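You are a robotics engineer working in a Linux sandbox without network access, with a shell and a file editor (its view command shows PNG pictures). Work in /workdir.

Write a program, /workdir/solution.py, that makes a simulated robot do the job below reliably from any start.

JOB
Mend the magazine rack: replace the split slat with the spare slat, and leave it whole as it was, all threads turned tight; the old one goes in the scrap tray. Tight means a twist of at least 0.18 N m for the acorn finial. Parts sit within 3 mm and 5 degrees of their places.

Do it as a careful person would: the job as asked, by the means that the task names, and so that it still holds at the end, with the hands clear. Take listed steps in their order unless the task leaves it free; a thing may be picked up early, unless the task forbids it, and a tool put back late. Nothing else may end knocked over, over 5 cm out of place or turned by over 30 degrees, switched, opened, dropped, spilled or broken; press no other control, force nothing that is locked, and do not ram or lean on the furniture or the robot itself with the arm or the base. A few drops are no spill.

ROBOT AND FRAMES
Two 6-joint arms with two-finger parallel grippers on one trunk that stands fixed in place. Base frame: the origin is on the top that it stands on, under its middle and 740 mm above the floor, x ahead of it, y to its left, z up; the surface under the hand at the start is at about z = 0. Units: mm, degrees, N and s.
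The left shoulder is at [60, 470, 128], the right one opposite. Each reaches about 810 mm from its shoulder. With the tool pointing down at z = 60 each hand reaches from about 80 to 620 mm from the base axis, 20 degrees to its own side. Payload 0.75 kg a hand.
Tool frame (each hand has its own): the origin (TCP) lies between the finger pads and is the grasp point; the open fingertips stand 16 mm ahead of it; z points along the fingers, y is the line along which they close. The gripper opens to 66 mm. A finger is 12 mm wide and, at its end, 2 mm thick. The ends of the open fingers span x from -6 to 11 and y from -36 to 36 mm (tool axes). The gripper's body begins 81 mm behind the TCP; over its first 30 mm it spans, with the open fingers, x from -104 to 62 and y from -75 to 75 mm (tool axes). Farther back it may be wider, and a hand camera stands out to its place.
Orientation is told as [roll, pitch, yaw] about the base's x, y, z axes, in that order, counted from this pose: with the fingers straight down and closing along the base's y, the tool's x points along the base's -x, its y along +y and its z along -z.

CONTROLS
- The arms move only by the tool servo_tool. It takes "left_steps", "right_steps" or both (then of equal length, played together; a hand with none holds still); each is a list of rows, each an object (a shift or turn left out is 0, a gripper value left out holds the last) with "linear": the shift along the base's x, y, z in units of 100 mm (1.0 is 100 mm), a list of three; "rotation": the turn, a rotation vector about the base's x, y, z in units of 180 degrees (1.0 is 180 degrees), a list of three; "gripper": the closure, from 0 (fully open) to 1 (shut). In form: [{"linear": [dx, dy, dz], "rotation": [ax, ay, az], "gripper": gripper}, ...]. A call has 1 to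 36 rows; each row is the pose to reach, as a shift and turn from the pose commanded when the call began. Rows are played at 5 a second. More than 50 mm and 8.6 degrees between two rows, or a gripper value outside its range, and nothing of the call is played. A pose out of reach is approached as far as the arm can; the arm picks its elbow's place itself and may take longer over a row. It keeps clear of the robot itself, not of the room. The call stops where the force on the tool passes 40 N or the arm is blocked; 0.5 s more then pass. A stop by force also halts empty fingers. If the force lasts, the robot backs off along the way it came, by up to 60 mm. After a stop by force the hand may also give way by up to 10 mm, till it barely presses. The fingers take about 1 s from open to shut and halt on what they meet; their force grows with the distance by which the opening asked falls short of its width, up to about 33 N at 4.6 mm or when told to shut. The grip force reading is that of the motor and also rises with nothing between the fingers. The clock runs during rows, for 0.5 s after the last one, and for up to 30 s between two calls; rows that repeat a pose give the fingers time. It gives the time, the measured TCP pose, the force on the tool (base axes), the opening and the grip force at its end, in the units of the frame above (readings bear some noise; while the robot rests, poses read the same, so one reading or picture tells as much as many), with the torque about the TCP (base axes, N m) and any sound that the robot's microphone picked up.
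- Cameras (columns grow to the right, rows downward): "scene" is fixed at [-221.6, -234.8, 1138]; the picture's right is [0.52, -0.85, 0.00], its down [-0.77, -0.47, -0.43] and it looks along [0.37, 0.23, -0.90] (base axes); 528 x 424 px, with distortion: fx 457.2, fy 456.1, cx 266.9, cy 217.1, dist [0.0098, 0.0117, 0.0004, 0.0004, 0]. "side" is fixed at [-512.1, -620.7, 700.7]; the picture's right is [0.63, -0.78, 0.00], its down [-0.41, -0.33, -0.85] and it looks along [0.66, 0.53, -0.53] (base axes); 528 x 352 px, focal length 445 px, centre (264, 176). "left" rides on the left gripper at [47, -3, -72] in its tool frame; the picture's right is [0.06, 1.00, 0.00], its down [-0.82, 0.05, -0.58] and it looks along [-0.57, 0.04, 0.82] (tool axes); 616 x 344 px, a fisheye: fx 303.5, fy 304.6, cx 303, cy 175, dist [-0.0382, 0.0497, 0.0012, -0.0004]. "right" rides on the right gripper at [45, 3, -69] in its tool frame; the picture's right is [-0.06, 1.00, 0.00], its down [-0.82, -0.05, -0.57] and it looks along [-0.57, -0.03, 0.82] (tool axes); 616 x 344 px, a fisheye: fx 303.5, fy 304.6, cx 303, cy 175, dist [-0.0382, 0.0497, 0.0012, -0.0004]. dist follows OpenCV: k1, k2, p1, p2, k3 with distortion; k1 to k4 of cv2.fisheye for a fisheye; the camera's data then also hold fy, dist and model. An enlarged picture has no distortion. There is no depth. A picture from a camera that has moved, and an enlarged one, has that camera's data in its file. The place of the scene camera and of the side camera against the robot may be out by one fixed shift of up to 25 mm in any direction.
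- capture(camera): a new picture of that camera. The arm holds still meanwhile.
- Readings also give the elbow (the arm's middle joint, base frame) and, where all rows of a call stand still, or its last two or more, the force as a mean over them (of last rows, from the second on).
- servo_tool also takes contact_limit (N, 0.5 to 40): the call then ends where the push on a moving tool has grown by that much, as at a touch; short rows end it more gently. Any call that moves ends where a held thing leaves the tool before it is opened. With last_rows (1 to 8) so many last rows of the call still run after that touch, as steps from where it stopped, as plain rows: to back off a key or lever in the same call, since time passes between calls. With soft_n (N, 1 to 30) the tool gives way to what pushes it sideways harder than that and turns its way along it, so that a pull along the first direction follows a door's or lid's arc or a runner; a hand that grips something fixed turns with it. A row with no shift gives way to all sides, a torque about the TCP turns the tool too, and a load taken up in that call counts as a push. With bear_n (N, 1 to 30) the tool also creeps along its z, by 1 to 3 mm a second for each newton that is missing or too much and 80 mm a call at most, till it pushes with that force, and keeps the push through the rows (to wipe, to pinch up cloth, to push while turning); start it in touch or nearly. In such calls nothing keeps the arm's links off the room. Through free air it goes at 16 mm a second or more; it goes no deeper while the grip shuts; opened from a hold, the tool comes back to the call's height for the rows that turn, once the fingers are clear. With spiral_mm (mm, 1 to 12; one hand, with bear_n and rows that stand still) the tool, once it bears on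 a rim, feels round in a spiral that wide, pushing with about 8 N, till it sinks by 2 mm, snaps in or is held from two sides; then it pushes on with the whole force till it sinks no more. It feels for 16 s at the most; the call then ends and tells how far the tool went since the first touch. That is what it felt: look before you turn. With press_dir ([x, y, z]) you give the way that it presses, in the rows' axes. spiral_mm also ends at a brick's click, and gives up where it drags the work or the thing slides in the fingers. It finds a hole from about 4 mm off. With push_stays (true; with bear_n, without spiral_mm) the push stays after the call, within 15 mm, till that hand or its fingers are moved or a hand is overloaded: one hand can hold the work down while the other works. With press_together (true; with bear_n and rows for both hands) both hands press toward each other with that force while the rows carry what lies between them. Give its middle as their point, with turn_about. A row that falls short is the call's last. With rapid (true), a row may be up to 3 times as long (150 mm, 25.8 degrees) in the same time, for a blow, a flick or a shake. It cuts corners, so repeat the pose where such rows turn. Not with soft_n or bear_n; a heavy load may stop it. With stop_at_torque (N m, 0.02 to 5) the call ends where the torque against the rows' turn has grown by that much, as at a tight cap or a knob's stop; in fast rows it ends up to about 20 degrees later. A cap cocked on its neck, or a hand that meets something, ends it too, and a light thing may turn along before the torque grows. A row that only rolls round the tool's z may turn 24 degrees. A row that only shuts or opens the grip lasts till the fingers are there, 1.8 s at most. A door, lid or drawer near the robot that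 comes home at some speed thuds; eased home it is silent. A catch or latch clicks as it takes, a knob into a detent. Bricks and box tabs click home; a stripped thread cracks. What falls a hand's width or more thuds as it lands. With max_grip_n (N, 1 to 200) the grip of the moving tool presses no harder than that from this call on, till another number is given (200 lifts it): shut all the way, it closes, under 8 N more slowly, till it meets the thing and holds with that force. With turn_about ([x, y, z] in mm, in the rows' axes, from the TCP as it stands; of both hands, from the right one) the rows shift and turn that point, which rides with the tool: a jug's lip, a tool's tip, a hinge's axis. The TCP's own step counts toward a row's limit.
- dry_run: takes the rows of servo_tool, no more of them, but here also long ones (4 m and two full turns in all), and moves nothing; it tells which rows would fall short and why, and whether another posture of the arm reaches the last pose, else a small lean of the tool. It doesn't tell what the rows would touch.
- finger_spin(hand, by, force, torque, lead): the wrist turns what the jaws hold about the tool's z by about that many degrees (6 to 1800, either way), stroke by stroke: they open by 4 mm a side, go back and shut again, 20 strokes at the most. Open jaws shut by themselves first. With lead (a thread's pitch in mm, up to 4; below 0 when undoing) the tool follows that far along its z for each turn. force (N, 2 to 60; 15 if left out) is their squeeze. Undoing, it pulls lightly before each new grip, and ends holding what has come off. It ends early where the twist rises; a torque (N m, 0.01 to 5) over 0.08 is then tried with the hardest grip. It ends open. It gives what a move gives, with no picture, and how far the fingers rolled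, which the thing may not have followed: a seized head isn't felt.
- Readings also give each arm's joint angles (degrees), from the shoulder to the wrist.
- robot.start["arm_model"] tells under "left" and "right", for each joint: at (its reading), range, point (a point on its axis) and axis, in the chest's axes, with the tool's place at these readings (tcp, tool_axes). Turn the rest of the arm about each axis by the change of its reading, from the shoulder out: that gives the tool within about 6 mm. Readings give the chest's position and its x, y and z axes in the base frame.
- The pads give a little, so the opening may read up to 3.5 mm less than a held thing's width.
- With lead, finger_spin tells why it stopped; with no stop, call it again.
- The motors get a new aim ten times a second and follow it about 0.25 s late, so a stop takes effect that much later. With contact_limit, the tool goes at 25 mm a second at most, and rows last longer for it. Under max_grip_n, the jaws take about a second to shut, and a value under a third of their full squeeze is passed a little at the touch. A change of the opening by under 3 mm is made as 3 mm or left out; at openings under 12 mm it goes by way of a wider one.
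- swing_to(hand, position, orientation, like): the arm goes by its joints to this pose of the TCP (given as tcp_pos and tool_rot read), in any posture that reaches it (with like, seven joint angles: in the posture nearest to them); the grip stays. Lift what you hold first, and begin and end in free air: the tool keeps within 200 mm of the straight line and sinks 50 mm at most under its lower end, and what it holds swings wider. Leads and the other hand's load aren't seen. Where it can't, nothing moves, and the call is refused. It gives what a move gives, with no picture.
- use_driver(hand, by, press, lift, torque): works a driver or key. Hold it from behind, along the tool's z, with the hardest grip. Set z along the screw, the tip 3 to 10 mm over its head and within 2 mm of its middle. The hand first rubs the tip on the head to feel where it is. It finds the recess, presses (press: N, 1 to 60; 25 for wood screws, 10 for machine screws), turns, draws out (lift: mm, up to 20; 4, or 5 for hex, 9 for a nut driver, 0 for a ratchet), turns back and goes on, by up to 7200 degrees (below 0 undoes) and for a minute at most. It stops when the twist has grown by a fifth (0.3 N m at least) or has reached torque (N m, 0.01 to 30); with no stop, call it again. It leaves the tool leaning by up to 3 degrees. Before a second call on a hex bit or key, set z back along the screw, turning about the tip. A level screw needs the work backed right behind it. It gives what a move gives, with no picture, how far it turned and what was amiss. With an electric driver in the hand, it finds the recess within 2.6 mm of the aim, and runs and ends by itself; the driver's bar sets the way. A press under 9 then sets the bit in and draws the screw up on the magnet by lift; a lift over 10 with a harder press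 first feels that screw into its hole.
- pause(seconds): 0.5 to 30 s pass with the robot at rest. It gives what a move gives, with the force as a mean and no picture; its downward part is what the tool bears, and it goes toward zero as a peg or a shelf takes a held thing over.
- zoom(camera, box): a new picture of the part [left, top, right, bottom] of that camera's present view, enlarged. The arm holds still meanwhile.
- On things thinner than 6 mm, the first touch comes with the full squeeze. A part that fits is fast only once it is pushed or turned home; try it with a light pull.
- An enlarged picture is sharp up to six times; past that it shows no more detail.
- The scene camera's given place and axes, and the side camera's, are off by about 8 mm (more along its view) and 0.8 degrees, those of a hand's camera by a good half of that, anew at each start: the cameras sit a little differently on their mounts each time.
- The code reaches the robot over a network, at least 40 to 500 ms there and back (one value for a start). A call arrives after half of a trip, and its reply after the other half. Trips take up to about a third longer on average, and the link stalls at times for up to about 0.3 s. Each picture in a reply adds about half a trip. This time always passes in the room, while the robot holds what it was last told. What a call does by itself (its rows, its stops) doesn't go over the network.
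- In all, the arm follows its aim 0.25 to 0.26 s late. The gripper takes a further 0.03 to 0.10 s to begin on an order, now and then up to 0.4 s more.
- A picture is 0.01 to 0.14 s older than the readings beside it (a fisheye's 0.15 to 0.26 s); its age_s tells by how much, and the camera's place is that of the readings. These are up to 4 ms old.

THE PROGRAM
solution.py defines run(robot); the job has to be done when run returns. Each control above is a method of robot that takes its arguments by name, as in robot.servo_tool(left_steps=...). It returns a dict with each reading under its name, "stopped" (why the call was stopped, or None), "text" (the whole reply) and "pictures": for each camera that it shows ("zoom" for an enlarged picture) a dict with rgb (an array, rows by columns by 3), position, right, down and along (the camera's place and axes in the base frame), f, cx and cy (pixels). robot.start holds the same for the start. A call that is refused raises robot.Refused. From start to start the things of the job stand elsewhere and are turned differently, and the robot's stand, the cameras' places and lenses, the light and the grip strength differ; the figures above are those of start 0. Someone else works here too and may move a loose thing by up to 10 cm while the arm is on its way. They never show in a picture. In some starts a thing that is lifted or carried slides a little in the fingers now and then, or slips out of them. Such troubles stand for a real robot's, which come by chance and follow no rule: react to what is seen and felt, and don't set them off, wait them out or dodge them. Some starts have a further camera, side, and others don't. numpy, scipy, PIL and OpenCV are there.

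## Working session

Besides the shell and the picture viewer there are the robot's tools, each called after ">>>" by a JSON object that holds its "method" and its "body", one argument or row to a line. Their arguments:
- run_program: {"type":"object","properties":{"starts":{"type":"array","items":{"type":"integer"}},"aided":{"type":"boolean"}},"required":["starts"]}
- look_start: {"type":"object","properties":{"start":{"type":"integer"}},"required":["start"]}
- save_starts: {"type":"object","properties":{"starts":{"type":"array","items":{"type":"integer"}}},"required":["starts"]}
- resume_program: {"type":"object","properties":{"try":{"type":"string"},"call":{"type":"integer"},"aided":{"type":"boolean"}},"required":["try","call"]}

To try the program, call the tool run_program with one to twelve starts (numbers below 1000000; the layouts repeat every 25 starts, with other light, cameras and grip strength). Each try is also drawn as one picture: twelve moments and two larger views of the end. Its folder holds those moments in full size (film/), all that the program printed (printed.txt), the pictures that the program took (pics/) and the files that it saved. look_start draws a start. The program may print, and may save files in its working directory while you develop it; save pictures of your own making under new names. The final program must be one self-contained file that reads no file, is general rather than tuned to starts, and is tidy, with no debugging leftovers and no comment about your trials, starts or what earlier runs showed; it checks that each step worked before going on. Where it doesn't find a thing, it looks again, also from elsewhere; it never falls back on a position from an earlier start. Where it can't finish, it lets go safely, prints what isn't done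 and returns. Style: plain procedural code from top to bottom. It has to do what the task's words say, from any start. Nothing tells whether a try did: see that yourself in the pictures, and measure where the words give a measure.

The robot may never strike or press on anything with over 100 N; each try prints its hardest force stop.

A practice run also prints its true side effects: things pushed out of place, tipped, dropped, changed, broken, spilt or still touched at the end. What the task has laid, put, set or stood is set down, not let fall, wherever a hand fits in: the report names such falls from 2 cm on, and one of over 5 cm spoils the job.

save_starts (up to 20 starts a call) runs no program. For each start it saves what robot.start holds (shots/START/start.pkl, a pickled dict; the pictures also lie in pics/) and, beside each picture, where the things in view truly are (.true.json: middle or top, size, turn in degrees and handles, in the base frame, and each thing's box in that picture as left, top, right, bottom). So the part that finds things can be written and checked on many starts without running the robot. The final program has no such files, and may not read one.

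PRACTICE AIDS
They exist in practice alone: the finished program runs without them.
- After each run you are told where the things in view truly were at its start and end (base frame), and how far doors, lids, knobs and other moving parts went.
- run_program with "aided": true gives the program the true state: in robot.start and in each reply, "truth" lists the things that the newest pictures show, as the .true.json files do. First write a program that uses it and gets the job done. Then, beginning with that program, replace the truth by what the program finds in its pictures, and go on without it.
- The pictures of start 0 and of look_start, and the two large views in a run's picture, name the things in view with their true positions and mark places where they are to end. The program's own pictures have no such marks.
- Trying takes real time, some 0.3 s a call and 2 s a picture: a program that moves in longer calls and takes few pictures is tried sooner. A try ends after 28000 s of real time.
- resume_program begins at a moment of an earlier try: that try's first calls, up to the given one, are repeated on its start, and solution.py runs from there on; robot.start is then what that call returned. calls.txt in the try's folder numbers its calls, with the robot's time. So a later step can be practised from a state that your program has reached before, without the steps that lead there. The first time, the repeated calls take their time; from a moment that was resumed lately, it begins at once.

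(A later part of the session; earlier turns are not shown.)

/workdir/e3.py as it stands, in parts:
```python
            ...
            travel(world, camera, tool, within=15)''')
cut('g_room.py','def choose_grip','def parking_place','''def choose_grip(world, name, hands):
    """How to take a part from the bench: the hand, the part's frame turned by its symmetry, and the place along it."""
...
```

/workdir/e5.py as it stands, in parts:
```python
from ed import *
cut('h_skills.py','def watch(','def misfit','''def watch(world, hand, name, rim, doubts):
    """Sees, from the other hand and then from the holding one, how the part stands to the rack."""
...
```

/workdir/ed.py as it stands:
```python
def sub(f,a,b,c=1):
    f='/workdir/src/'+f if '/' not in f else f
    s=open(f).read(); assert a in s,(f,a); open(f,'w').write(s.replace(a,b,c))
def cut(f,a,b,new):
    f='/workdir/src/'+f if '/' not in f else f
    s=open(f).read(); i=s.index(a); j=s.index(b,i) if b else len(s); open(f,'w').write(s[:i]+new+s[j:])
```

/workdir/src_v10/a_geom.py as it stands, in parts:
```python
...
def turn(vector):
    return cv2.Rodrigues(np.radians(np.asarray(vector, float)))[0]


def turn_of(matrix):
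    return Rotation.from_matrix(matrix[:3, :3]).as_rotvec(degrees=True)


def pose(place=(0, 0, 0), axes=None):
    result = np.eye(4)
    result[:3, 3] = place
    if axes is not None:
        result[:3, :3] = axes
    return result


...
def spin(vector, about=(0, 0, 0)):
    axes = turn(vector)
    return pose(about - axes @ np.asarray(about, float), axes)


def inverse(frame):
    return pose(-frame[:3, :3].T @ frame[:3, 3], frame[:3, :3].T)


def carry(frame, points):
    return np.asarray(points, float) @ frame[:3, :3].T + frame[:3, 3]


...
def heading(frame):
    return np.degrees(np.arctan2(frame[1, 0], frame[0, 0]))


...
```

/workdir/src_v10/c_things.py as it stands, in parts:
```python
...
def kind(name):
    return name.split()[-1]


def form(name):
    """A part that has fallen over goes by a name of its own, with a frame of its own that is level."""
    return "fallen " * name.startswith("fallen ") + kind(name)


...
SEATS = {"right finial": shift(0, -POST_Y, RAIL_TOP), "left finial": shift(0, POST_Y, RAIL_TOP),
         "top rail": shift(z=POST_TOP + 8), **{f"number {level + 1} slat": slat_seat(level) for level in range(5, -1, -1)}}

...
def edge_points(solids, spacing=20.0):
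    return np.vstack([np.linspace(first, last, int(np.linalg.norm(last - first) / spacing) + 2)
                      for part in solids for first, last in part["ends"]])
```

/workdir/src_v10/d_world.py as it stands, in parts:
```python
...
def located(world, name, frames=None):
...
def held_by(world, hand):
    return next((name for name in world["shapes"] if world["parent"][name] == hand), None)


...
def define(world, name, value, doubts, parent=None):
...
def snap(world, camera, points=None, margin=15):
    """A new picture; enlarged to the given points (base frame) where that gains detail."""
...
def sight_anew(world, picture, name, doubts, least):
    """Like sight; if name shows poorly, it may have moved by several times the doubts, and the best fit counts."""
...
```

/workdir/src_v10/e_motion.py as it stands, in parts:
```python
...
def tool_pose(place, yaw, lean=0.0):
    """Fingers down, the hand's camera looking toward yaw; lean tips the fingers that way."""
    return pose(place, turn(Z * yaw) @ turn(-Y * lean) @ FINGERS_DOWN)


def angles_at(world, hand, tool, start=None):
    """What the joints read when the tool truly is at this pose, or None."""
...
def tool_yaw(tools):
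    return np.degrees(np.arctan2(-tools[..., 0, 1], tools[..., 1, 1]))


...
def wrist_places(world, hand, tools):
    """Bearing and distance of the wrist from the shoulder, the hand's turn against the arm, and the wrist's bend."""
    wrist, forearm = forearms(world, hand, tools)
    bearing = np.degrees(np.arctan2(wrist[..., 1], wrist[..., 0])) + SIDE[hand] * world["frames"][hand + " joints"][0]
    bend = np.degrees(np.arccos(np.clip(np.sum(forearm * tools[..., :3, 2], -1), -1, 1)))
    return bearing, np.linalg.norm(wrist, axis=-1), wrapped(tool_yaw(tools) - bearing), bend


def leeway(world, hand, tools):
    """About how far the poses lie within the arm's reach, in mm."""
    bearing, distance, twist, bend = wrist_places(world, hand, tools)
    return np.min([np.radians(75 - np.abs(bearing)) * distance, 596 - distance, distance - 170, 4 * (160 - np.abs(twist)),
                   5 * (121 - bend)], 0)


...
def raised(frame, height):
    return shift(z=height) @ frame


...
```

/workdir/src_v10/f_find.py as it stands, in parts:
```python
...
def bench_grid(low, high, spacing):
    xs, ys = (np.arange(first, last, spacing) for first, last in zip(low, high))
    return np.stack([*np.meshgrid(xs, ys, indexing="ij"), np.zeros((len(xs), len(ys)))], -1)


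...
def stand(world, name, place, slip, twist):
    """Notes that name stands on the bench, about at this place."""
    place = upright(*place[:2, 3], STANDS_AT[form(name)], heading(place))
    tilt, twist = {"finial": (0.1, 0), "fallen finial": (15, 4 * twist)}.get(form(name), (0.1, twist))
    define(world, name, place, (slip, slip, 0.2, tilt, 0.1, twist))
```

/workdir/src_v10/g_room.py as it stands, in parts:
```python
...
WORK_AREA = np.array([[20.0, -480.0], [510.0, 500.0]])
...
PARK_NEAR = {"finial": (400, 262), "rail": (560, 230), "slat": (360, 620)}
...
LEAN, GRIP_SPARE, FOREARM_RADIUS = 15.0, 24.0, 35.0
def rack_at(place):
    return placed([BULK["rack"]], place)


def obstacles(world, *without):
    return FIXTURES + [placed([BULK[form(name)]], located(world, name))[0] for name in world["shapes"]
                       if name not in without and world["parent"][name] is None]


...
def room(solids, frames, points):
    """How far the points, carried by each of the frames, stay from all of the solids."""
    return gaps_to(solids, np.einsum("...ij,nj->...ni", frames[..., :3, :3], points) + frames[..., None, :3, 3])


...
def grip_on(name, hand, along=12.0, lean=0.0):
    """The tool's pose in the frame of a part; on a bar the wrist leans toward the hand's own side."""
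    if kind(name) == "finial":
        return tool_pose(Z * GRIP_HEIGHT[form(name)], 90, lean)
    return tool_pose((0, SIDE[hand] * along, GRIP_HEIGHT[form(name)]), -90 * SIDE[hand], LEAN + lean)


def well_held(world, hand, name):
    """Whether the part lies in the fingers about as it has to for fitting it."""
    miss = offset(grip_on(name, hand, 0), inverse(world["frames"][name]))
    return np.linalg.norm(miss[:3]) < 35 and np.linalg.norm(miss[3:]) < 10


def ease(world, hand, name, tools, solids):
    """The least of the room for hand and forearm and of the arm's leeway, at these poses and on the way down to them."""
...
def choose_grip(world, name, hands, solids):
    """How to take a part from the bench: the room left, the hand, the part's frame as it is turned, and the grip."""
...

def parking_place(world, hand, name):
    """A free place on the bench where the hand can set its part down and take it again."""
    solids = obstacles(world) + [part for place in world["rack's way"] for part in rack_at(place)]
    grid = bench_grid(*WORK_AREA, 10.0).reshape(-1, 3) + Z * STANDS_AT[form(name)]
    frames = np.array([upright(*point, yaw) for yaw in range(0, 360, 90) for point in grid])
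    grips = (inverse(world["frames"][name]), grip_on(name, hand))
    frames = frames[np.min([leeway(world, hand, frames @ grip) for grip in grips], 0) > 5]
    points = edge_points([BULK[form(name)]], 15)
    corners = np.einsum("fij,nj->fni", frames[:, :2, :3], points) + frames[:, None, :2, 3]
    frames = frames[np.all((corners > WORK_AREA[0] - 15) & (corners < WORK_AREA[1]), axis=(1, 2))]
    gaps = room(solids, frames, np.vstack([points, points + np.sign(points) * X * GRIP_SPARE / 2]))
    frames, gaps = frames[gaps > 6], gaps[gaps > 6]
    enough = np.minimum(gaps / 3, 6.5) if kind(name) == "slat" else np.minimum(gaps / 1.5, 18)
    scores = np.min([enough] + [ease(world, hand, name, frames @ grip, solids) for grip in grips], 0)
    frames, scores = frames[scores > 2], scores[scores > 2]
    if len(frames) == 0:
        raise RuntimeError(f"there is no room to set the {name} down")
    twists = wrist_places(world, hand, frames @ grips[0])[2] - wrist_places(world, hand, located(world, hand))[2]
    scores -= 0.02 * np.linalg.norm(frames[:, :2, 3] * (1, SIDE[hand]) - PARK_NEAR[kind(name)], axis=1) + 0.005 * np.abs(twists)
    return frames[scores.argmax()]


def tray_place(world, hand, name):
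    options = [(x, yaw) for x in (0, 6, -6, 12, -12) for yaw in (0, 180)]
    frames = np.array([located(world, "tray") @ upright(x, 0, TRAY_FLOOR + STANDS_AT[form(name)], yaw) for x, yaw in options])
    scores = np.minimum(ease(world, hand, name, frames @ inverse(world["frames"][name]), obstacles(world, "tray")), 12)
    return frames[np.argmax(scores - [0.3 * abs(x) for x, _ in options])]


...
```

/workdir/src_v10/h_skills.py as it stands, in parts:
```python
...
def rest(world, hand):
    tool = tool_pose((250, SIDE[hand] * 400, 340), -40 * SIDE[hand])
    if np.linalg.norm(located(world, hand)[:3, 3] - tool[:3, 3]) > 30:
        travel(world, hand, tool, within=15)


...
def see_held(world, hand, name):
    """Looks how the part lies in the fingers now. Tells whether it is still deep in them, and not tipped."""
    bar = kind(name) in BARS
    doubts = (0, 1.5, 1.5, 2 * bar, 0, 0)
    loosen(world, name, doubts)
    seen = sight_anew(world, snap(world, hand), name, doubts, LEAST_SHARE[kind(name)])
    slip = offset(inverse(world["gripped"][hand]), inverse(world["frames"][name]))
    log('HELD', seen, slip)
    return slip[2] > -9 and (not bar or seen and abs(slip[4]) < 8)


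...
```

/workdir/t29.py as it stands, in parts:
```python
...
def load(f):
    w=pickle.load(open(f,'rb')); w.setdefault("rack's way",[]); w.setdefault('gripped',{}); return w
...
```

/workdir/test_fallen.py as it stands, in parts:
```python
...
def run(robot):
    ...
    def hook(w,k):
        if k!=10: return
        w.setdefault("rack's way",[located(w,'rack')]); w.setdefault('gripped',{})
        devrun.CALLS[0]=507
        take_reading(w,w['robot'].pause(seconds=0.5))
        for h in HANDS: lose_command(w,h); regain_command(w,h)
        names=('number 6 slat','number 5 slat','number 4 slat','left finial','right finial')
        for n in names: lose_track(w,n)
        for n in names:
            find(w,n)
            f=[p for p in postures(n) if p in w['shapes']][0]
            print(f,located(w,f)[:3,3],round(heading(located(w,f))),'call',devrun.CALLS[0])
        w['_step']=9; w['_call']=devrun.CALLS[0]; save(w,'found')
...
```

View /workdir/v/m.png

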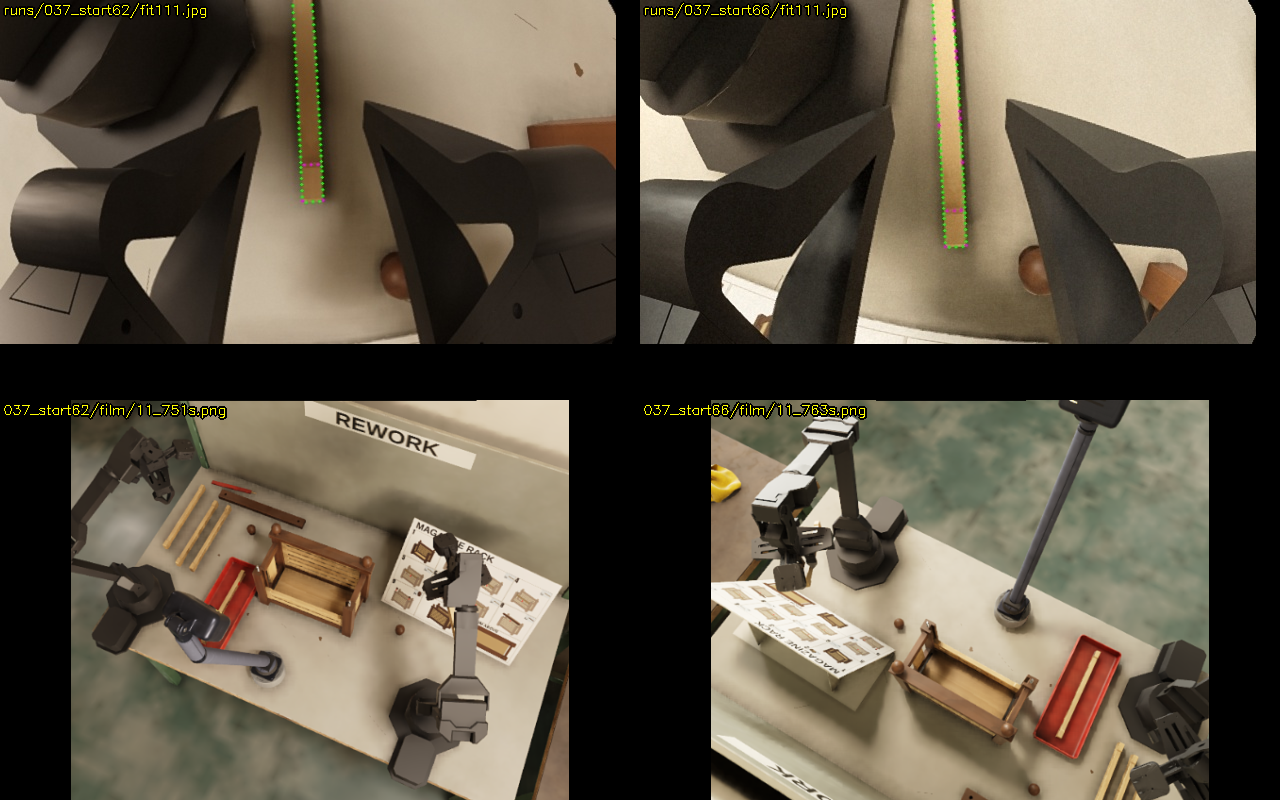

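```bash
cd /workdir; for d in runs/0*_start{12,16,37,41,62,66}; do [ -f $d/log.txt ] && { echo $d; grep -h "^GRIP spare" $d/log.txt; }; done; echo; for d in runs/02[4-9]_start* runs/03[0-9]_start*; do [ -f $d/log.txt ] && { s=${d##*start}; echo "$((s%25)) $s $(grep -h "^GRIP spare" $d/log.txt | head -1 | cut -c17-)"; }; done | sort -n | awk 'NF>2' | cut -c1-130; cat src/e_motion.py
```

```text
runs/020_start12
runs/028_start12
runs/020_start16
runs/028_start16
runs/029_start16
runs/037_start62
GRIP spare slat 12.336826512247185 right [  71.24 -331.37   12.4 ] -99.94366318646632 [ 0. 95.  8.] [-45.   0.   0.]
runs/037_start66
GRIP spare slat 10.54209625610305 right [  54.25 -336.19   12.4 ] -79.21870969249821 [ 0. 70.  8.] [-45.   0.   0.]

1 51 16.881454467773438 right [ 116.21 -319.81   12.4 ] 68.08264582481549 [  0. -95.   8.] [0. 0. 0.]
2 52 26.407485961914062 right [ 142.67 -293.16   12.4 ] 95.09706396269642 [  0. -12.   8.] [0. 0. 0.]
2 52 26.407485961914062 right [ 142.67 -293.16   12.4 ] 95.09706396269642 [  0. -12.   8.] [0. 0. 0.]
3 53 18.670440673828125 right [ 112.69 -320.97   12.4 ] 95.2462228244423 [  0. -45.   8.] [0. 0. 0.]
4 54 26.53961181640625 right [  82.79 -328.08   12.4 ] 101.00747874040165 [  0. -95.   8.] [0. 0. 0.]
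5 55 26.299110412597656 right [ 256.81 -438.13   12.4 ] 160.9118713573902 [  0. -12.   8.] [0. 0. 0.]
6 56 18.451385498046875 right [  87.46 -315.72   12.4 ] 103.07476122673486 [  0. -45.   8.] [0. 0. 0.]
7 57 24.482513427734375 right [ 199.55 -312.91   12.4 ] 82.55034591261169 [  0. -12.   8.] [0. 0. 0.]
8 58 24.834152221679688 right [ 254.86 -268.58   12.4 ] 78.59667649498685 [  0. -12.   8.] [0. 0. 0.]
9 59 24.90081787109375 right [ 318.05 -299.51   12.4 ] 3.530730420752088 [  0. -12.   8.] [0. 0. 0.]
10 60 11.808334350585938 right [ 116.57 -341.1    12.4 ] 86.03672887205444 [  0. -70.   8.] [0. 0. 0.]
11 61 17.802574157714844 right [  98.05 -324.39   12.4 ] 89.86159077045795 [  0. -70.   8.] [0. 0. 0.]
12 62 12.336826512247185 right [  71.24 -331.37   12.4 ] -99.94366318646632 [ 0. 95.  8.] [-45.   0.   0.]
14 64 18.875274658203125 right [ 101.89 -303.49   12.4 ] 102.36618177961847 [  0. -22.   8.] [0. 0. 0.]
15 65 18.6551513671875 right [ 171.32 -329.6    12.4 ] 89.02122716213783 [  0. -12.   8.] [0. 0. 0.]
16 66 10.54209625610305 right [  54.25 -336.19   12.4 ] -79.21870969249821 [ 0. 70.  8.] [-45.   0.   0.]
17 67 12.759456588145756 right [  51.43 -286.55   12.4 ] 110.42709140493204 [  0. -22.   8.] [0. 0. 0.]
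18 68 17.146484375 right [  51.71 -280.91   12.4 ] 74.16303293479746 [  0. -95.   8.] [20. -0.  0.]
19 69 19.559463500976562 right [ 129.32 -294.11   12.4 ] 69.3094970771816 [  0. -12.   8.] [20. -0.  0.]
20 45 18.628509521484375 right [ 119.2  -315.96   12.4 ] 90.3983233331447 [  0. -45.   8.] [0. 0. 0.]
20 70 18.8333740234375 right [ 120.71 -319.85   12.4 ] 89.9673212407908 [  0. -45.   8.] [0. 0. 0.]
21 71 11.01812744140625 right [ 118.61 -332.69   12.4 ] 79.54890113613443 [  0. -95.   8.] [0. 0. 0.]
22 72 19.123779296875 right [ 152.99 -323.72   12.4 ] 94.9337853396578 [  0. -12.   8.] [0. 0. 0.]
23 23 12.56689453125 right [  96.96 -309.69   12.4 ] 103.71261174850041 [  0. -22.   8.] [0. 0. 0.]
23 23 12.632720947265625 right [  96.98 -309.67   12.4 ] 103.71740832461134 [  0. -22.   8.] [0. 0. 0.]
24 49 20.433135986328125 right [ 155.65 -317.77   12.4 ] 89.21792184055032 [  0. -12.   8.] [0. 0. 0.]


# ---------------------------------------------------------------- moving
# A joint comes to rest behind its command, by an amount that depends on the way it last went. The rows
# are led by that lag (first row: going down, second row: going up), which is learnt as the arm moves.

USUAL_LAG = np.array([[0.05, 1.8, 0.6, 0.25, 0.3, 0.3], [-0.05, 0.0, 0.0, -0.25, -0.35, -0.3]])
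LOWEST_ANGLES = np.array([-76.5, -100, 16, -170, -100, -172])
HIGHEST_ANGLES = np.array([76.5, 68, 175, 170, 124, 172])
FULL_OPENING, HAND_LENGTH, ARM_LENGTH, CARRY_HEIGHT = 66.0, 200.0, 602.0, 290.0


def tool_pose(place, yaw, lean=0.0):
    """Fingers down, the hand's camera looking toward yaw; lean tips the fingers that way."""
    return pose(place, turn(Z * yaw) @ turn(-Y * lean) @ FINGERS_DOWN)


def angles_at(world, hand, tool, start=None):
    """What the joints read when the tool truly is at this pose, or None."""
    frames = world["frames"]
    ideal = inverse(base_error(world, hand, frames)) @ tool @ inverse(frames[hand + " tool"] @ frames[hand + " play"])
    if start is None:
        waist, _, twist, _ = wrist_places(world, hand, ideal)
        start = np.array([-SIDE[hand] * waist, 0, 90, 0, 90, SIDE[hand] * twist])
    angles = angles_for(world, hand, ideal, start + frames[hand + " joints"])
    return None if angles is None else angles - frames[hand + " joints"]


def tool_yaw(tools):
    return np.degrees(np.arctan2(-tools[..., 0, 1], tools[..., 1, 1]))


def forearms(world, hand, tools):
    """For these poses of the tool: where the wrist is from the shoulder, and which way the forearm points."""
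    shoulder = carry(base_error(world, hand, world["frames"]), np.add(world["chest"], world["models"][hand]["point"][1]))
    wrist = tools[..., :3, 3] - HAND_LENGTH * tools[..., :3, 2] - shoulder
    bearing, distance = np.arctan2(wrist[..., 1], wrist[..., 0]), np.linalg.norm(wrist, axis=-1)
    slope = np.arcsin(wrist[..., 2] / distance) - np.arccos(np.minimum(distance / ARM_LENGTH, 1))
    return wrist, np.stack([np.cos(slope) * np.cos(bearing), np.cos(slope) * np.sin(bearing), np.sin(slope)], -1)


def wrist_places(world, hand, tools):
    """Bearing and distance of the wrist from the shoulder, the hand's turn against the arm, and the wrist's bend."""
    wrist, forearm = forearms(world, hand, tools)
    bearing = np.degrees(np.arctan2(wrist[..., 1], wrist[..., 0])) + SIDE[hand] * world["frames"][hand + " joints"][0]
    bend = np.degrees(np.arccos(np.clip(np.sum(forearm * tools[..., :3, 2], -1), -1, 1)))
    return bearing, np.linalg.norm(wrist, axis=-1), wrapped(tool_yaw(tools) - bearing), bend


def leeway(world, hand, tools):
    """About how far the poses lie within the arm's reach, in mm."""
    bearing, distance, twist, bend = wrist_places(world, hand, tools)
    return np.min([np.radians(75 - np.abs(bearing)) * distance, 596 - distance, distance - 170, 4 * (160 - np.abs(twist)),
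                   5 * (121 - bend)], 0)


def within_reach(world, hand, tool):
    """The nearest pose at the same height that the arm reaches well."""
    for _ in range(200):
        bearing, distance, _, bend = wrist_places(world, hand, tool)
        if abs(bearing) > 75:
            tool = shift(2) @ tool
        elif distance > (560 if bend > 121 else 597):
            tool = pose(-2 * turn(Z * bearing) @ X) @ tool
        elif bend > 121:
            tool = spin(-turn(Z * bearing) @ Y, tool[:3, 3]) @ tool
        else:
            break
    return tool


def between(first, last, share):
    swing = turn_of(last[:3, :3] @ first[:3, :3].T)
    return pose(first[:3, 3] + share * (last[:3, 3] - first[:3, 3]), turn(share * swing) @ first[:3, :3])


def strides(first, last, step, swing):
    miss = offset(first, last)
    return int(np.ceil(max(np.linalg.norm(miss[:3]) / step, np.linalg.norm(miss[3:]) / swing, 1)))


def play(world, hand, commands, **options):
    """Plays commanded poses as rows. Gives why the arm stopped early, or None."""
    poses = [world["command"][hand]]
    for command in commands:
        first, count = poses[-1], strides(poses[-1], command, 48, 8.3)
        poses += [between(first, command, (k + 1) / count) for k in range(count)]
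    for begin in range(0, len(poses) - 1, 36):
        first, batch = poses[begin], poses[begin + 1:begin + 37]
        rows = [{"linear": list((row[:3, 3] - first[:3, 3]) / 100),
                 "rotation": list(turn_of(row[:3, :3] @ first[:3, :3].T) / 180)} for row in batch]
        reply = take_reading(world, world["robot"].servo_tool(**{hand + "_steps": rows}, **options))
        world["command"][hand] = batch[-1]
        adrift = np.linalg.norm(read_pose(reply, hand)[:3, 3] - batch[-1][:3, 3]) > 35
        if reply["stopped"] or adrift or "bear_n" in options or "soft_n" in options:
            lose_command(world, hand)
        if reply["stopped"] or adrift:
            return reply["stopped"] or "fell short"
    return None


def lose_command(world, hand):
    world["command"][hand] = arm_chain(world, hand, world["angles"][hand] - world["lag"][hand].mean(0))[0]
    world["sure"][hand] = False


def regain_command(world, hand):
    """Makes the commanded pose known again, by commanding it outright."""
    command = world["command"][hand]
    orientation = Rotation.from_matrix(command[:3, :3] @ FINGERS_DOWN).as_euler("xyz", degrees=True)
    try:
        take_reading(world, world["robot"].swing_to(hand=hand, position=list(command[:3, 3]), orientation=list(orientation),
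                                                    like=world["reading"][hand + "_joint angles"]))
        world["sure"][hand] = True
    except world["robot"].Refused:
        pass


def holds(world, hand, name):
    return abs(world["reading"][hand + "_opening"] - WIDTH[form(name)]) < 2.5


def move(world, hand, *stops, step=30.0, swing=6.0, hold=0, free=True, **options):
    """Takes the tool along straight lines through true poses. Gives why it stopped early, or None."""
    lags = world["lag"][hand].copy()
    angles = begun = world["angles"][hand]
    commanded = angles_for(world, hand, world["command"][hand], angles)
    lag = lags.mean(0) if commanded is None else angles - commanded
    if free and np.linalg.norm(located(world, hand)[:3, 3] - stops[-1][:3, 3]) < 12:
        lags = np.array([np.clip(lag, lags[0], lags[0] + 1), np.clip(lag, lags[1] - 1, lags[1])])
    lag = np.clip(lag, lags[1], lags[0])
    lowest, highest = np.minimum(LOWEST_ANGLES, begun - 1), np.maximum(HIGHEST_ANGLES, begun + 1)
    first, commands = located(world, hand), []
    for stop in stops:
        count = strides(first, stop, step, swing)
        for k in range(count):
            ahead = angles_at(world, hand, between(first, stop, (k + 1) / count), angles)
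            if ahead is None or np.any(ahead < lowest) or np.any(ahead > highest):
                return "out of reach"
            change, angles = ahead - angles, ahead
            lag = lag + np.clip(np.abs(change) / 0.12, 0, 1) * (np.where(change > 0, lags[1], lags[0]) - lag)
            commands.append(arm_chain(world, hand, angles - lag)[0])
        first = stop
    stopped = play(world, hand, commands + commands[-1:] * hold, **options)
    if free and world["sure"][hand] and not stopped:
        went = (np.abs(change) > 0.12) & (np.abs(world["angles"][hand] - begun) > 0.3)
        way = ((change > 0).astype(int), np.arange(6))
        world["lag"][hand][way] += 0.3 * went * np.clip(world["angles"][hand] - angles + lag - world["lag"][hand][way], -1, 1)
        world["lag"][hand] = np.sort(world["lag"][hand], 0)[::-1].copy()
    MOVED(world, hand, stops[-1], stopped, change, angles, lag)
    name = held_by(world, hand)
    if name and stopped:
        take_reading(world, world["robot"].pause(seconds=1))
    if name and not holds(world, hand, name):
        lose_track(world, name)
        raise RuntimeError(f"the {name} slipped out of the fingers")
    return stopped


def reach(world, hand, *stops, within=1.5, tries=3, **options):
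    """Moves through free air and corrects until the tool is within so many mm of the last pose."""
    stopped = move(world, hand, *stops, hold=1, **options)
    for _ in range(tries):
        miss = offset(stops[-1], located(world, hand))
        if stopped or np.linalg.norm(np.r_[miss[:3] / within, miss[3:] / (0.5 + within / 3)]) < 1:
            break
        if not world["sure"][hand]:
            regain_command(world, hand)
        stopped = move(world, hand, stops[-1], hold=1)
    if stopped:
        raise RuntimeError(f"the {hand} arm could not move on: {stopped}")


def raised(frame, height):
    return shift(z=height) @ frame


def at_height(frame, z):
    return raised(frame, z - frame[2, 3])


def overhead(world, hand, tool):
    """A pose in line with this one that is clear of all that stands on the bench; well clear, if the arm reaches."""
    for z in np.linspace(max(tool[2, 3], CARRY_HEIGHT + 30), CARRY_HEIGHT, 7):
        _, distance, _, bend = wrist_places(world, hand, at_height(tool, z))
        if distance < 590 and bend < 119:
            break
    return within_reach(world, hand, at_height(tool, z))


def travel(world, hand, goal, **options):
    """Up, across the way that the joints turn but with the hand's lean kept, and down to the goal."""
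    ends = [overhead(world, hand, end) for end in (located(world, hand), goal)]
    begin, end = angles_at(world, hand, ends[0], world["angles"][hand]), angles_at(world, hand, ends[1])
    if begin is None or end is None:
        raise RuntimeError(f"the {hand} arm does not reach that far")
    leans, stops = [spin(-Z * tool_yaw(tool)) @ tool for tool in ends], []
    for share in np.linspace(0, 1, int(np.abs(end - begin).max() / 15) + 2):
        swung, leaning = tool_at(world, hand, begin + share * (end - begin)), between(*leans, share)
        tool = pose(carry(swung, -Z * HAND_LENGTH), turn(Z * tool_yaw(swung)) @ leaning[:3, :3]) @ shift(z=HAND_LENGTH)
        stops.append(overhead(world, hand, at_height(tool, leaning[2, 3])))
    reach(world, hand, *stops, goal, **options)


def set_grip(world, hand, opening, **options):
    """Brings the fingers to an opening in mm (0 shuts them on what is there). Gives the opening reached."""
    rows = [{"gripper": float(np.clip(1 - opening / FULL_OPENING, 0, 1))}] * 2
    return take_reading(world, world["robot"].servo_tool(**{hand + "_steps": rows}, **options))[hand + "_opening"]


def roll(world, hand, degrees, step=20.0, **options):
    """Turns the wrist alone, anticlockwise as seen from behind the hand."""
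    first = world["command"][hand]
    count = int(np.ceil(abs(degrees) / step))
    rows = [{"rotation": list(-first[:3, 2] * wrapped(degrees * (k + 1) / count) / 180)} for k in range(count)]
    reply = take_reading(world, world["robot"].servo_tool(**{hand + "_steps": rows}, **options))
    world["command"][hand] = first @ spin(-Z * degrees)
    if reply["stopped"]:
        lose_command(world, hand)
    return reply["stopped"]


def wrist_angle(world, hand):
    """How far the wrist is turned anticlockwise from the middle of its range."""
    tool, rates = arm_chain(world, hand, world["angles"][hand])
    return -world["angles"][hand][5] * np.sign(rates[3:, 5] @ tool[:3, 2])
```

```bash
cd /workdir
cat > t34.py <<'E'
# offline: take -> park -> retake chain of the spare slat
import sys; sys.argv=sys.argv
from t29 import *
def chain(w,name,verbose=True):
    out=[];t=time.time()
    hands=HANDS if kind(name) in BARS else [name.split()[0]]
    for k in range(5):
        room_left,hand,frame,grip=choose_grip(w,name,hands,obstacles(w,name))
        a=angles_at(w,hand,frame@raised(grip,40))
        if a is not None: w['angles'][hand]=a
        define(w,name,inverse(grip),np.ones(6),hand)
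        out.append('%s %.0f a%.0f l%.0f'%(hand[0],room_left,grip[1,3],np.linalg.norm(turn_of(grip@inverse(grip_on(name,hand))))))
        if room_left<0: out.append('TIGHT')
        if well_held(w,hand,name): out.append('OK'); break
        try: p=parking_place(w,hand,name)
        except RuntimeError: out.append('NOPARK'); break
        stand(w,name,p,1,1); out.append('-> (%d,%d,%d)'%(*p[:2,3],heading(p)))
    else: out.append('LOOP')
    return ' '.join(out)+' %.1fs'%(time.time()-t)
if __name__=='__main__':
    seen=set()
    for f in sorted(glob.glob('/workdir/runs/03[57]_*/step09.pkl')+glob.glob('/workdir/runs/029_*/step09.pkl'),reverse=True):
        s=int(f.split('start')[1].split('/')[0])
        if s%25 in seen: continue
        seen.add(s%25)
        w=load(f); print(s,s%25,located(w,'spare slat')[:2,3].round(),chain(w,'spare slat'))
E
python3 t34.py
```

```text
72 22 [ 153. -324.] r 19 a-12 l0 OK 0.1s
71 21 [ 119. -333.] r 11 a-95 l0 -> (140,-330,90) r 8 a-22 l0 OK 1.5s
70 20 [ 121. -320.] r 19 a-45 l0 -> (270,-360,0) r 19 a-12 l0 OK 2.0s
69 19 [ 129. -294.] r 20 a-12 l20 -> (320,-360,0) r 43 a-12 l0 OK 2.1s
68 18 [  52. -281.] r 17 a-95 l20 -> (270,-360,0) r 19 a-12 l0 OK 1.7s
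67 17 [  51. -287.] r 13 a-22 l0 OK 0.1s
66 16 [  54. -336.] r 11 a70 l45 NOPARK 1.3s
65 15 [ 171. -330.] r 19 a-12 l0 OK 0.1s
64 14 [ 102. -303.] r 19 a-22 l0 OK 0.1s
62 12 [  71. -331.] r 12 a95 l45 NOPARK 1.2s
61 11 [  98. -324.] r 18 a-70 l0 -> (280,-360,0) r 17 a-22 l0 OK 2.4s
60 10 [ 117. -341.] r 12 a-70 l0 NOPARK 1.6s
59 9 [ 340. -358.] r 28 a-12 l0 OK 0.1s
58 8 [ 255. -269.] r 25 a-12 l0 OK 0.1s
57 7 [ 200. -313.] r 24 a-12 l0 OK 0.1s
56 6 [  87. -316.] r 18 a-45 l0 -> (220,-360,180) r 15 a22 l0 OK 2.2s
55 5 [ 257. -438.] r 26 a-12 l0 OK 0.1s
54 4 [  83. -328.] r 27 a-95 l0 -> (280,-360,0) r 20 a-12 l0 OK 2.0s
53 3 [ 113. -321.] r 19 a-45 l0 -> (190,-320,90) r 28 a-12 l0 OK 2.1s
52 2 [ 143. -293.] r 26 a-12 l0 OK 0.1s
51 1 [ 116. -320.] r 17 a-95 l0 -> (210,-360,180) r 19 a-12 l0 OK 1.9s
49 24 [ 156. -318.] r 20 a-12 l0 OK 0.1s
25 0 [ 101. -293.] r 12 a-22 l0 OK 0.1s
23 23 [  97. -310.] r 13 a-22 l0 OK 0.1s
```

```bash
cd /workdir; cat > /tmp/e.py <<'E'
from ed import *
cut('g_room.py','def parking_place(','def tray_place(','''def parking_places(world, hand, name, spacing, yaws):
    """Free places on the bench where the hand can set its part down, each with the ease of that and of taking it again."""
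    solids = obstacles(world) + [part for place in world["rack's way"] for part in rack_at(place)]
    grid = bench_grid(*WORK_AREA, spacing).reshape(-1, 3) + Z * STANDS_AT[form(name)]
    frames = np.concatenate([np.tile(spin(Z * yaw), (len(grid), 1, 1)) for yaw in yaws])
    frames[:, :3, 3] = np.tile(grid, (len(yaws), 1))
    grip, points = inverse(world["frames"][name]), edge_points([BULK[form(name)]], 15)
    frames = frames[leeway(world, hand, frames @ grip) > 5]
    corners = np.einsum("fij,nj->fni", frames[:, :2, :3], points) + frames[:, None, :2, 3]
    frames = frames[np.all((corners > WORK_AREA[0] - 15) & (corners < WORK_AREA[1]), axis=(1, 2))]
    gaps = room(solids, frames, np.vstack([points, points + np.sign(points) * X * GRIP_SPARE / 2]))
    frames, gaps = frames[gaps > 6], gaps[gaps > 6]
    enough = np.minimum(gaps / 3, 6.5) if kind(name) == "slat" else np.minimum(gaps / 1.5, 18)
    eases = np.minimum(enough, ease(world, hand, name, frames @ grip, solids))
    frames, eases = frames[eases > 2], eases[eases > 2]
    again = [ease(world, hand, name, frames @ spin(Z * yaw) @ grip_on(name, hand), solids) - yaw / 180 for yaw in (0, 180)]
    return frames, np.minimum(eases, np.max(again, 0))


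def parking_place(world, hand, name):
    """Where to set a part down: square to the bench, if there is room for that."""
    frames, scores = parking_places(world, hand, name, 10.0, range(0, 360, 90))
    if not np.any(scores > 4):
        frames, scores = parking_places(world, hand, name, 15.0, range(0, 360, 15))
    if len(frames) == 0:
        raise RuntimeError(f"there is no room to set the {name} down")
    tools = frames @ inverse(world["frames"][name])
    twists = wrist_places(world, hand, tools)[2] - wrist_places(world, hand, located(world, hand))[2]
    detours = 0.02 * np.linalg.norm(frames[:, :2, 3] * (1, SIDE[hand]) - PARK_NEAR[kind(name)], axis=1) + 0.005 * np.abs(twists)
    return frames[np.argmax(scores - detours - 100 * (scores <= 2))]


''')
E
python3 /tmp/e.py && python3 t34.py
```

```text
72 22 [ 153. -324.] r 19 a-12 l0 OK 0.1s
71 21 [ 119. -333.] r 11 a-95 l0 -> (140,-330,90) r 8 a-22 l0 OK 1.5s
70 20 [ 121. -320.] r 19 a-45 l0 -> (270,-360,0) r 19 a-12 l0 OK 2.0s
69 19 [ 129. -294.] r 20 a-12 l20 -> (320,-360,0) r 43 a-12 l0 OK 1.9s
68 18 [  52. -281.] r 17 a-95 l20 -> (270,-360,0) r 19 a-12 l0 OK 1.5s
67 17 [  51. -287.] r 13 a-22 l0 OK 0.1s
66 16 [  54. -336.] r 11 a70 l45 -> (110,-255,-135) r 11 a22 l0 OK 5.5s
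65 15 [ 171. -330.] r 19 a-12 l0 OK 0.1s
64 14 [ 102. -303.] r 19 a-22 l0 OK 0.1s
62 12 [  71. -331.] r 12 a95 l45 -> (155,-255,-149) r 14 a0 l0 OK 5.0s
61 11 [  98. -324.] r 18 a-70 l0 -> (280,-360,0) r 17 a-22 l0 OK 2.2s
60 10 [ 117. -341.] r 12 a-70 l0 -> (200,-330,29) r 12 a-22 l0 OK 5.4s
59 9 [ 340. -358.] r 28 a-12 l0 OK 0.1s
58 8 [ 255. -269.] r 25 a-12 l0 OK 0.1s
57 7 [ 200. -313.] r 24 a-12 l0 OK 0.1s
56 6 [  87. -316.] r 18 a-45 l0 -> (220,-360,180) r 15 a22 l0 OK 2.0s
55 5 [ 257. -438.] r 26 a-12 l0 OK 0.1s
54 4 [  83. -328.] r 27 a-95 l0 -> (280,-360,0) r 20 a-12 l0 OK 1.7s
53 3 [ 113. -321.] r 19 a-45 l0 -> (190,-320,90) r 28 a-12 l0 OK 1.9s
52 2 [ 143. -293.] r 26 a-12 l0 OK 0.1s
51 1 [ 116. -320.] r 17 a-95 l0 -> (210,-360,180) r 19 a-12 l0 OK 1.7s
49 24 [ 156. -318.] r 20 a-12 l0 OK 0.1s
25 0 [ 101. -293.] r 12 a-22 l0 OK 0.1s
23 23 [  97. -310.] r 13 a-22 l0 OK 0.1s
```

```bash
cd /workdir; cat > /tmp/e.py <<'E'
from ed import *
sub('h_skills.py','''    tool = tool_pose((250, SIDE[hand] * 400, 340), -40 * SIDE[hand])
    if np.linalg.norm(located(world, hand)[:3, 3] - tool[:3, 3]) > 30:
''','''    """Draws the hand back to its own side. A part in it is kept level."""
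    now, tool = located(world, hand), tool_pose((250, SIDE[hand] * 400, 340), -40 * SIDE[hand])
    if held_by(world, hand):
        tool[:3, :3] = turn(Z * (tool_yaw(tool) - tool_yaw(now))) @ now[:3, :3]
    if np.linalg.norm(now[:3, 3] - tool[:3, 3]) > 30:
''')
sub('h_skills.py','''    seen = sight_anew(world, snap(world, hand), name, doubts, LEAST_SHARE[kind(name)])
''','''    seen = sight_anew(world, snap(world, hand), name, doubts, 0.25 if bar else 0.2)
''')
E
python3 /tmp/e.py
cat > t35.py <<'E'
# offline: mover stress test
from t34 import *
import copy
rng=np.random.default_rng(int(sys.argv[1]))
fs=sorted(glob.glob('/workdir/runs/03[57]_*/step09.pkl'))
for it in range(int(sys.argv[2])):
    f=fs[rng.integers(len(fs))]; w=load(f)
    name=rng.choice(['spare slat','spare slat','number 4 slat','top rail'])
    p0=located(w,name)
    for _ in range(100):
        a=rng.uniform(0,360); p=pose(turn(Z*a)@X*rng.uniform(40,100))@p0@spin(Z*rng.uniform(-20,20))
        pts=edge_points([BULK[form(name)]],10)
        if room(obstacles(w,name),p[None],pts)[0]>5 and carry(p,pts)[:,0].min()>-80 and carry(p,pts)[:,1].max()<570: break
    else: continue
    stand(w,name,p,1,1)
    r=chain(w,name)
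    if 'TIGHT' in r or 'OK' not in r: print(f.split('/')[3],name,p[:2,3].round(),round(heading(p)),r,flush=True)
print('done')
E
(python3 t35.py 1 60 > /tmp/a1.txt &) ; python3 t35.py 2 60; sleep 10; cat /tmp/a1.txt
```

```text
037_start72 number 4 slat [320. 391.] 90 l -5 a70 l45 TIGHT -> (320,360,-90) l 9 a0 l0 OK 2.0s
037_start68 spare slat [  67. -194.] 93 r -1 a-45 l45 TIGHT -> (270,-360,180) r 22 a-12 l0 OK 2.1s
035_start58 number 4 slat [198. 355.] 92 l -1 a-22 l0 TIGHT OK 0.1s
035_start56 number 4 slat [389. 519.] 88 l -0 a95 l0 TIGHT -> (430,90,0) l 13 a22 l0 OK 1.7s
035_start58 top rail [534. 201.] 1 l -6 a-95 l45 TIGHT -> (490,230,180) l 16 a12 l0 OK 1.8s
037_start69 top rail [533. 306.] -6 l -5 a70 l45 TIGHT -> (470,180,180) l 18 a12 l0 OK 2.0s
done
037_start67 top rail [544. 341.] 7 l -5 a95 l0 TIGHT -> (480,190,0) l 9 a12 l0 OK 1.6s
035_start60 spare slat [  61. -331.] 66 r -20 a-95 l20 TIGHT -> (185,-330,29) r 19 a-12 l0 OK 4.0s
035_start59 top rail [520. 194.] -5 l -4 a-95 l45 TIGHT -> (490,210,180) l 13 a12 l0 OK 2.1s
037_start61 top rail [542. 264.] 0 l -6 a95 l0 TIGHT -> (480,180,0) l 12 a12 l0 OK 1.8s
035_start53 top rail [534. 321.] 1 l -6 a-12 l45 TIGHT -> (470,180,180) l 15 a12 l0 OK 1.7s
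done
```

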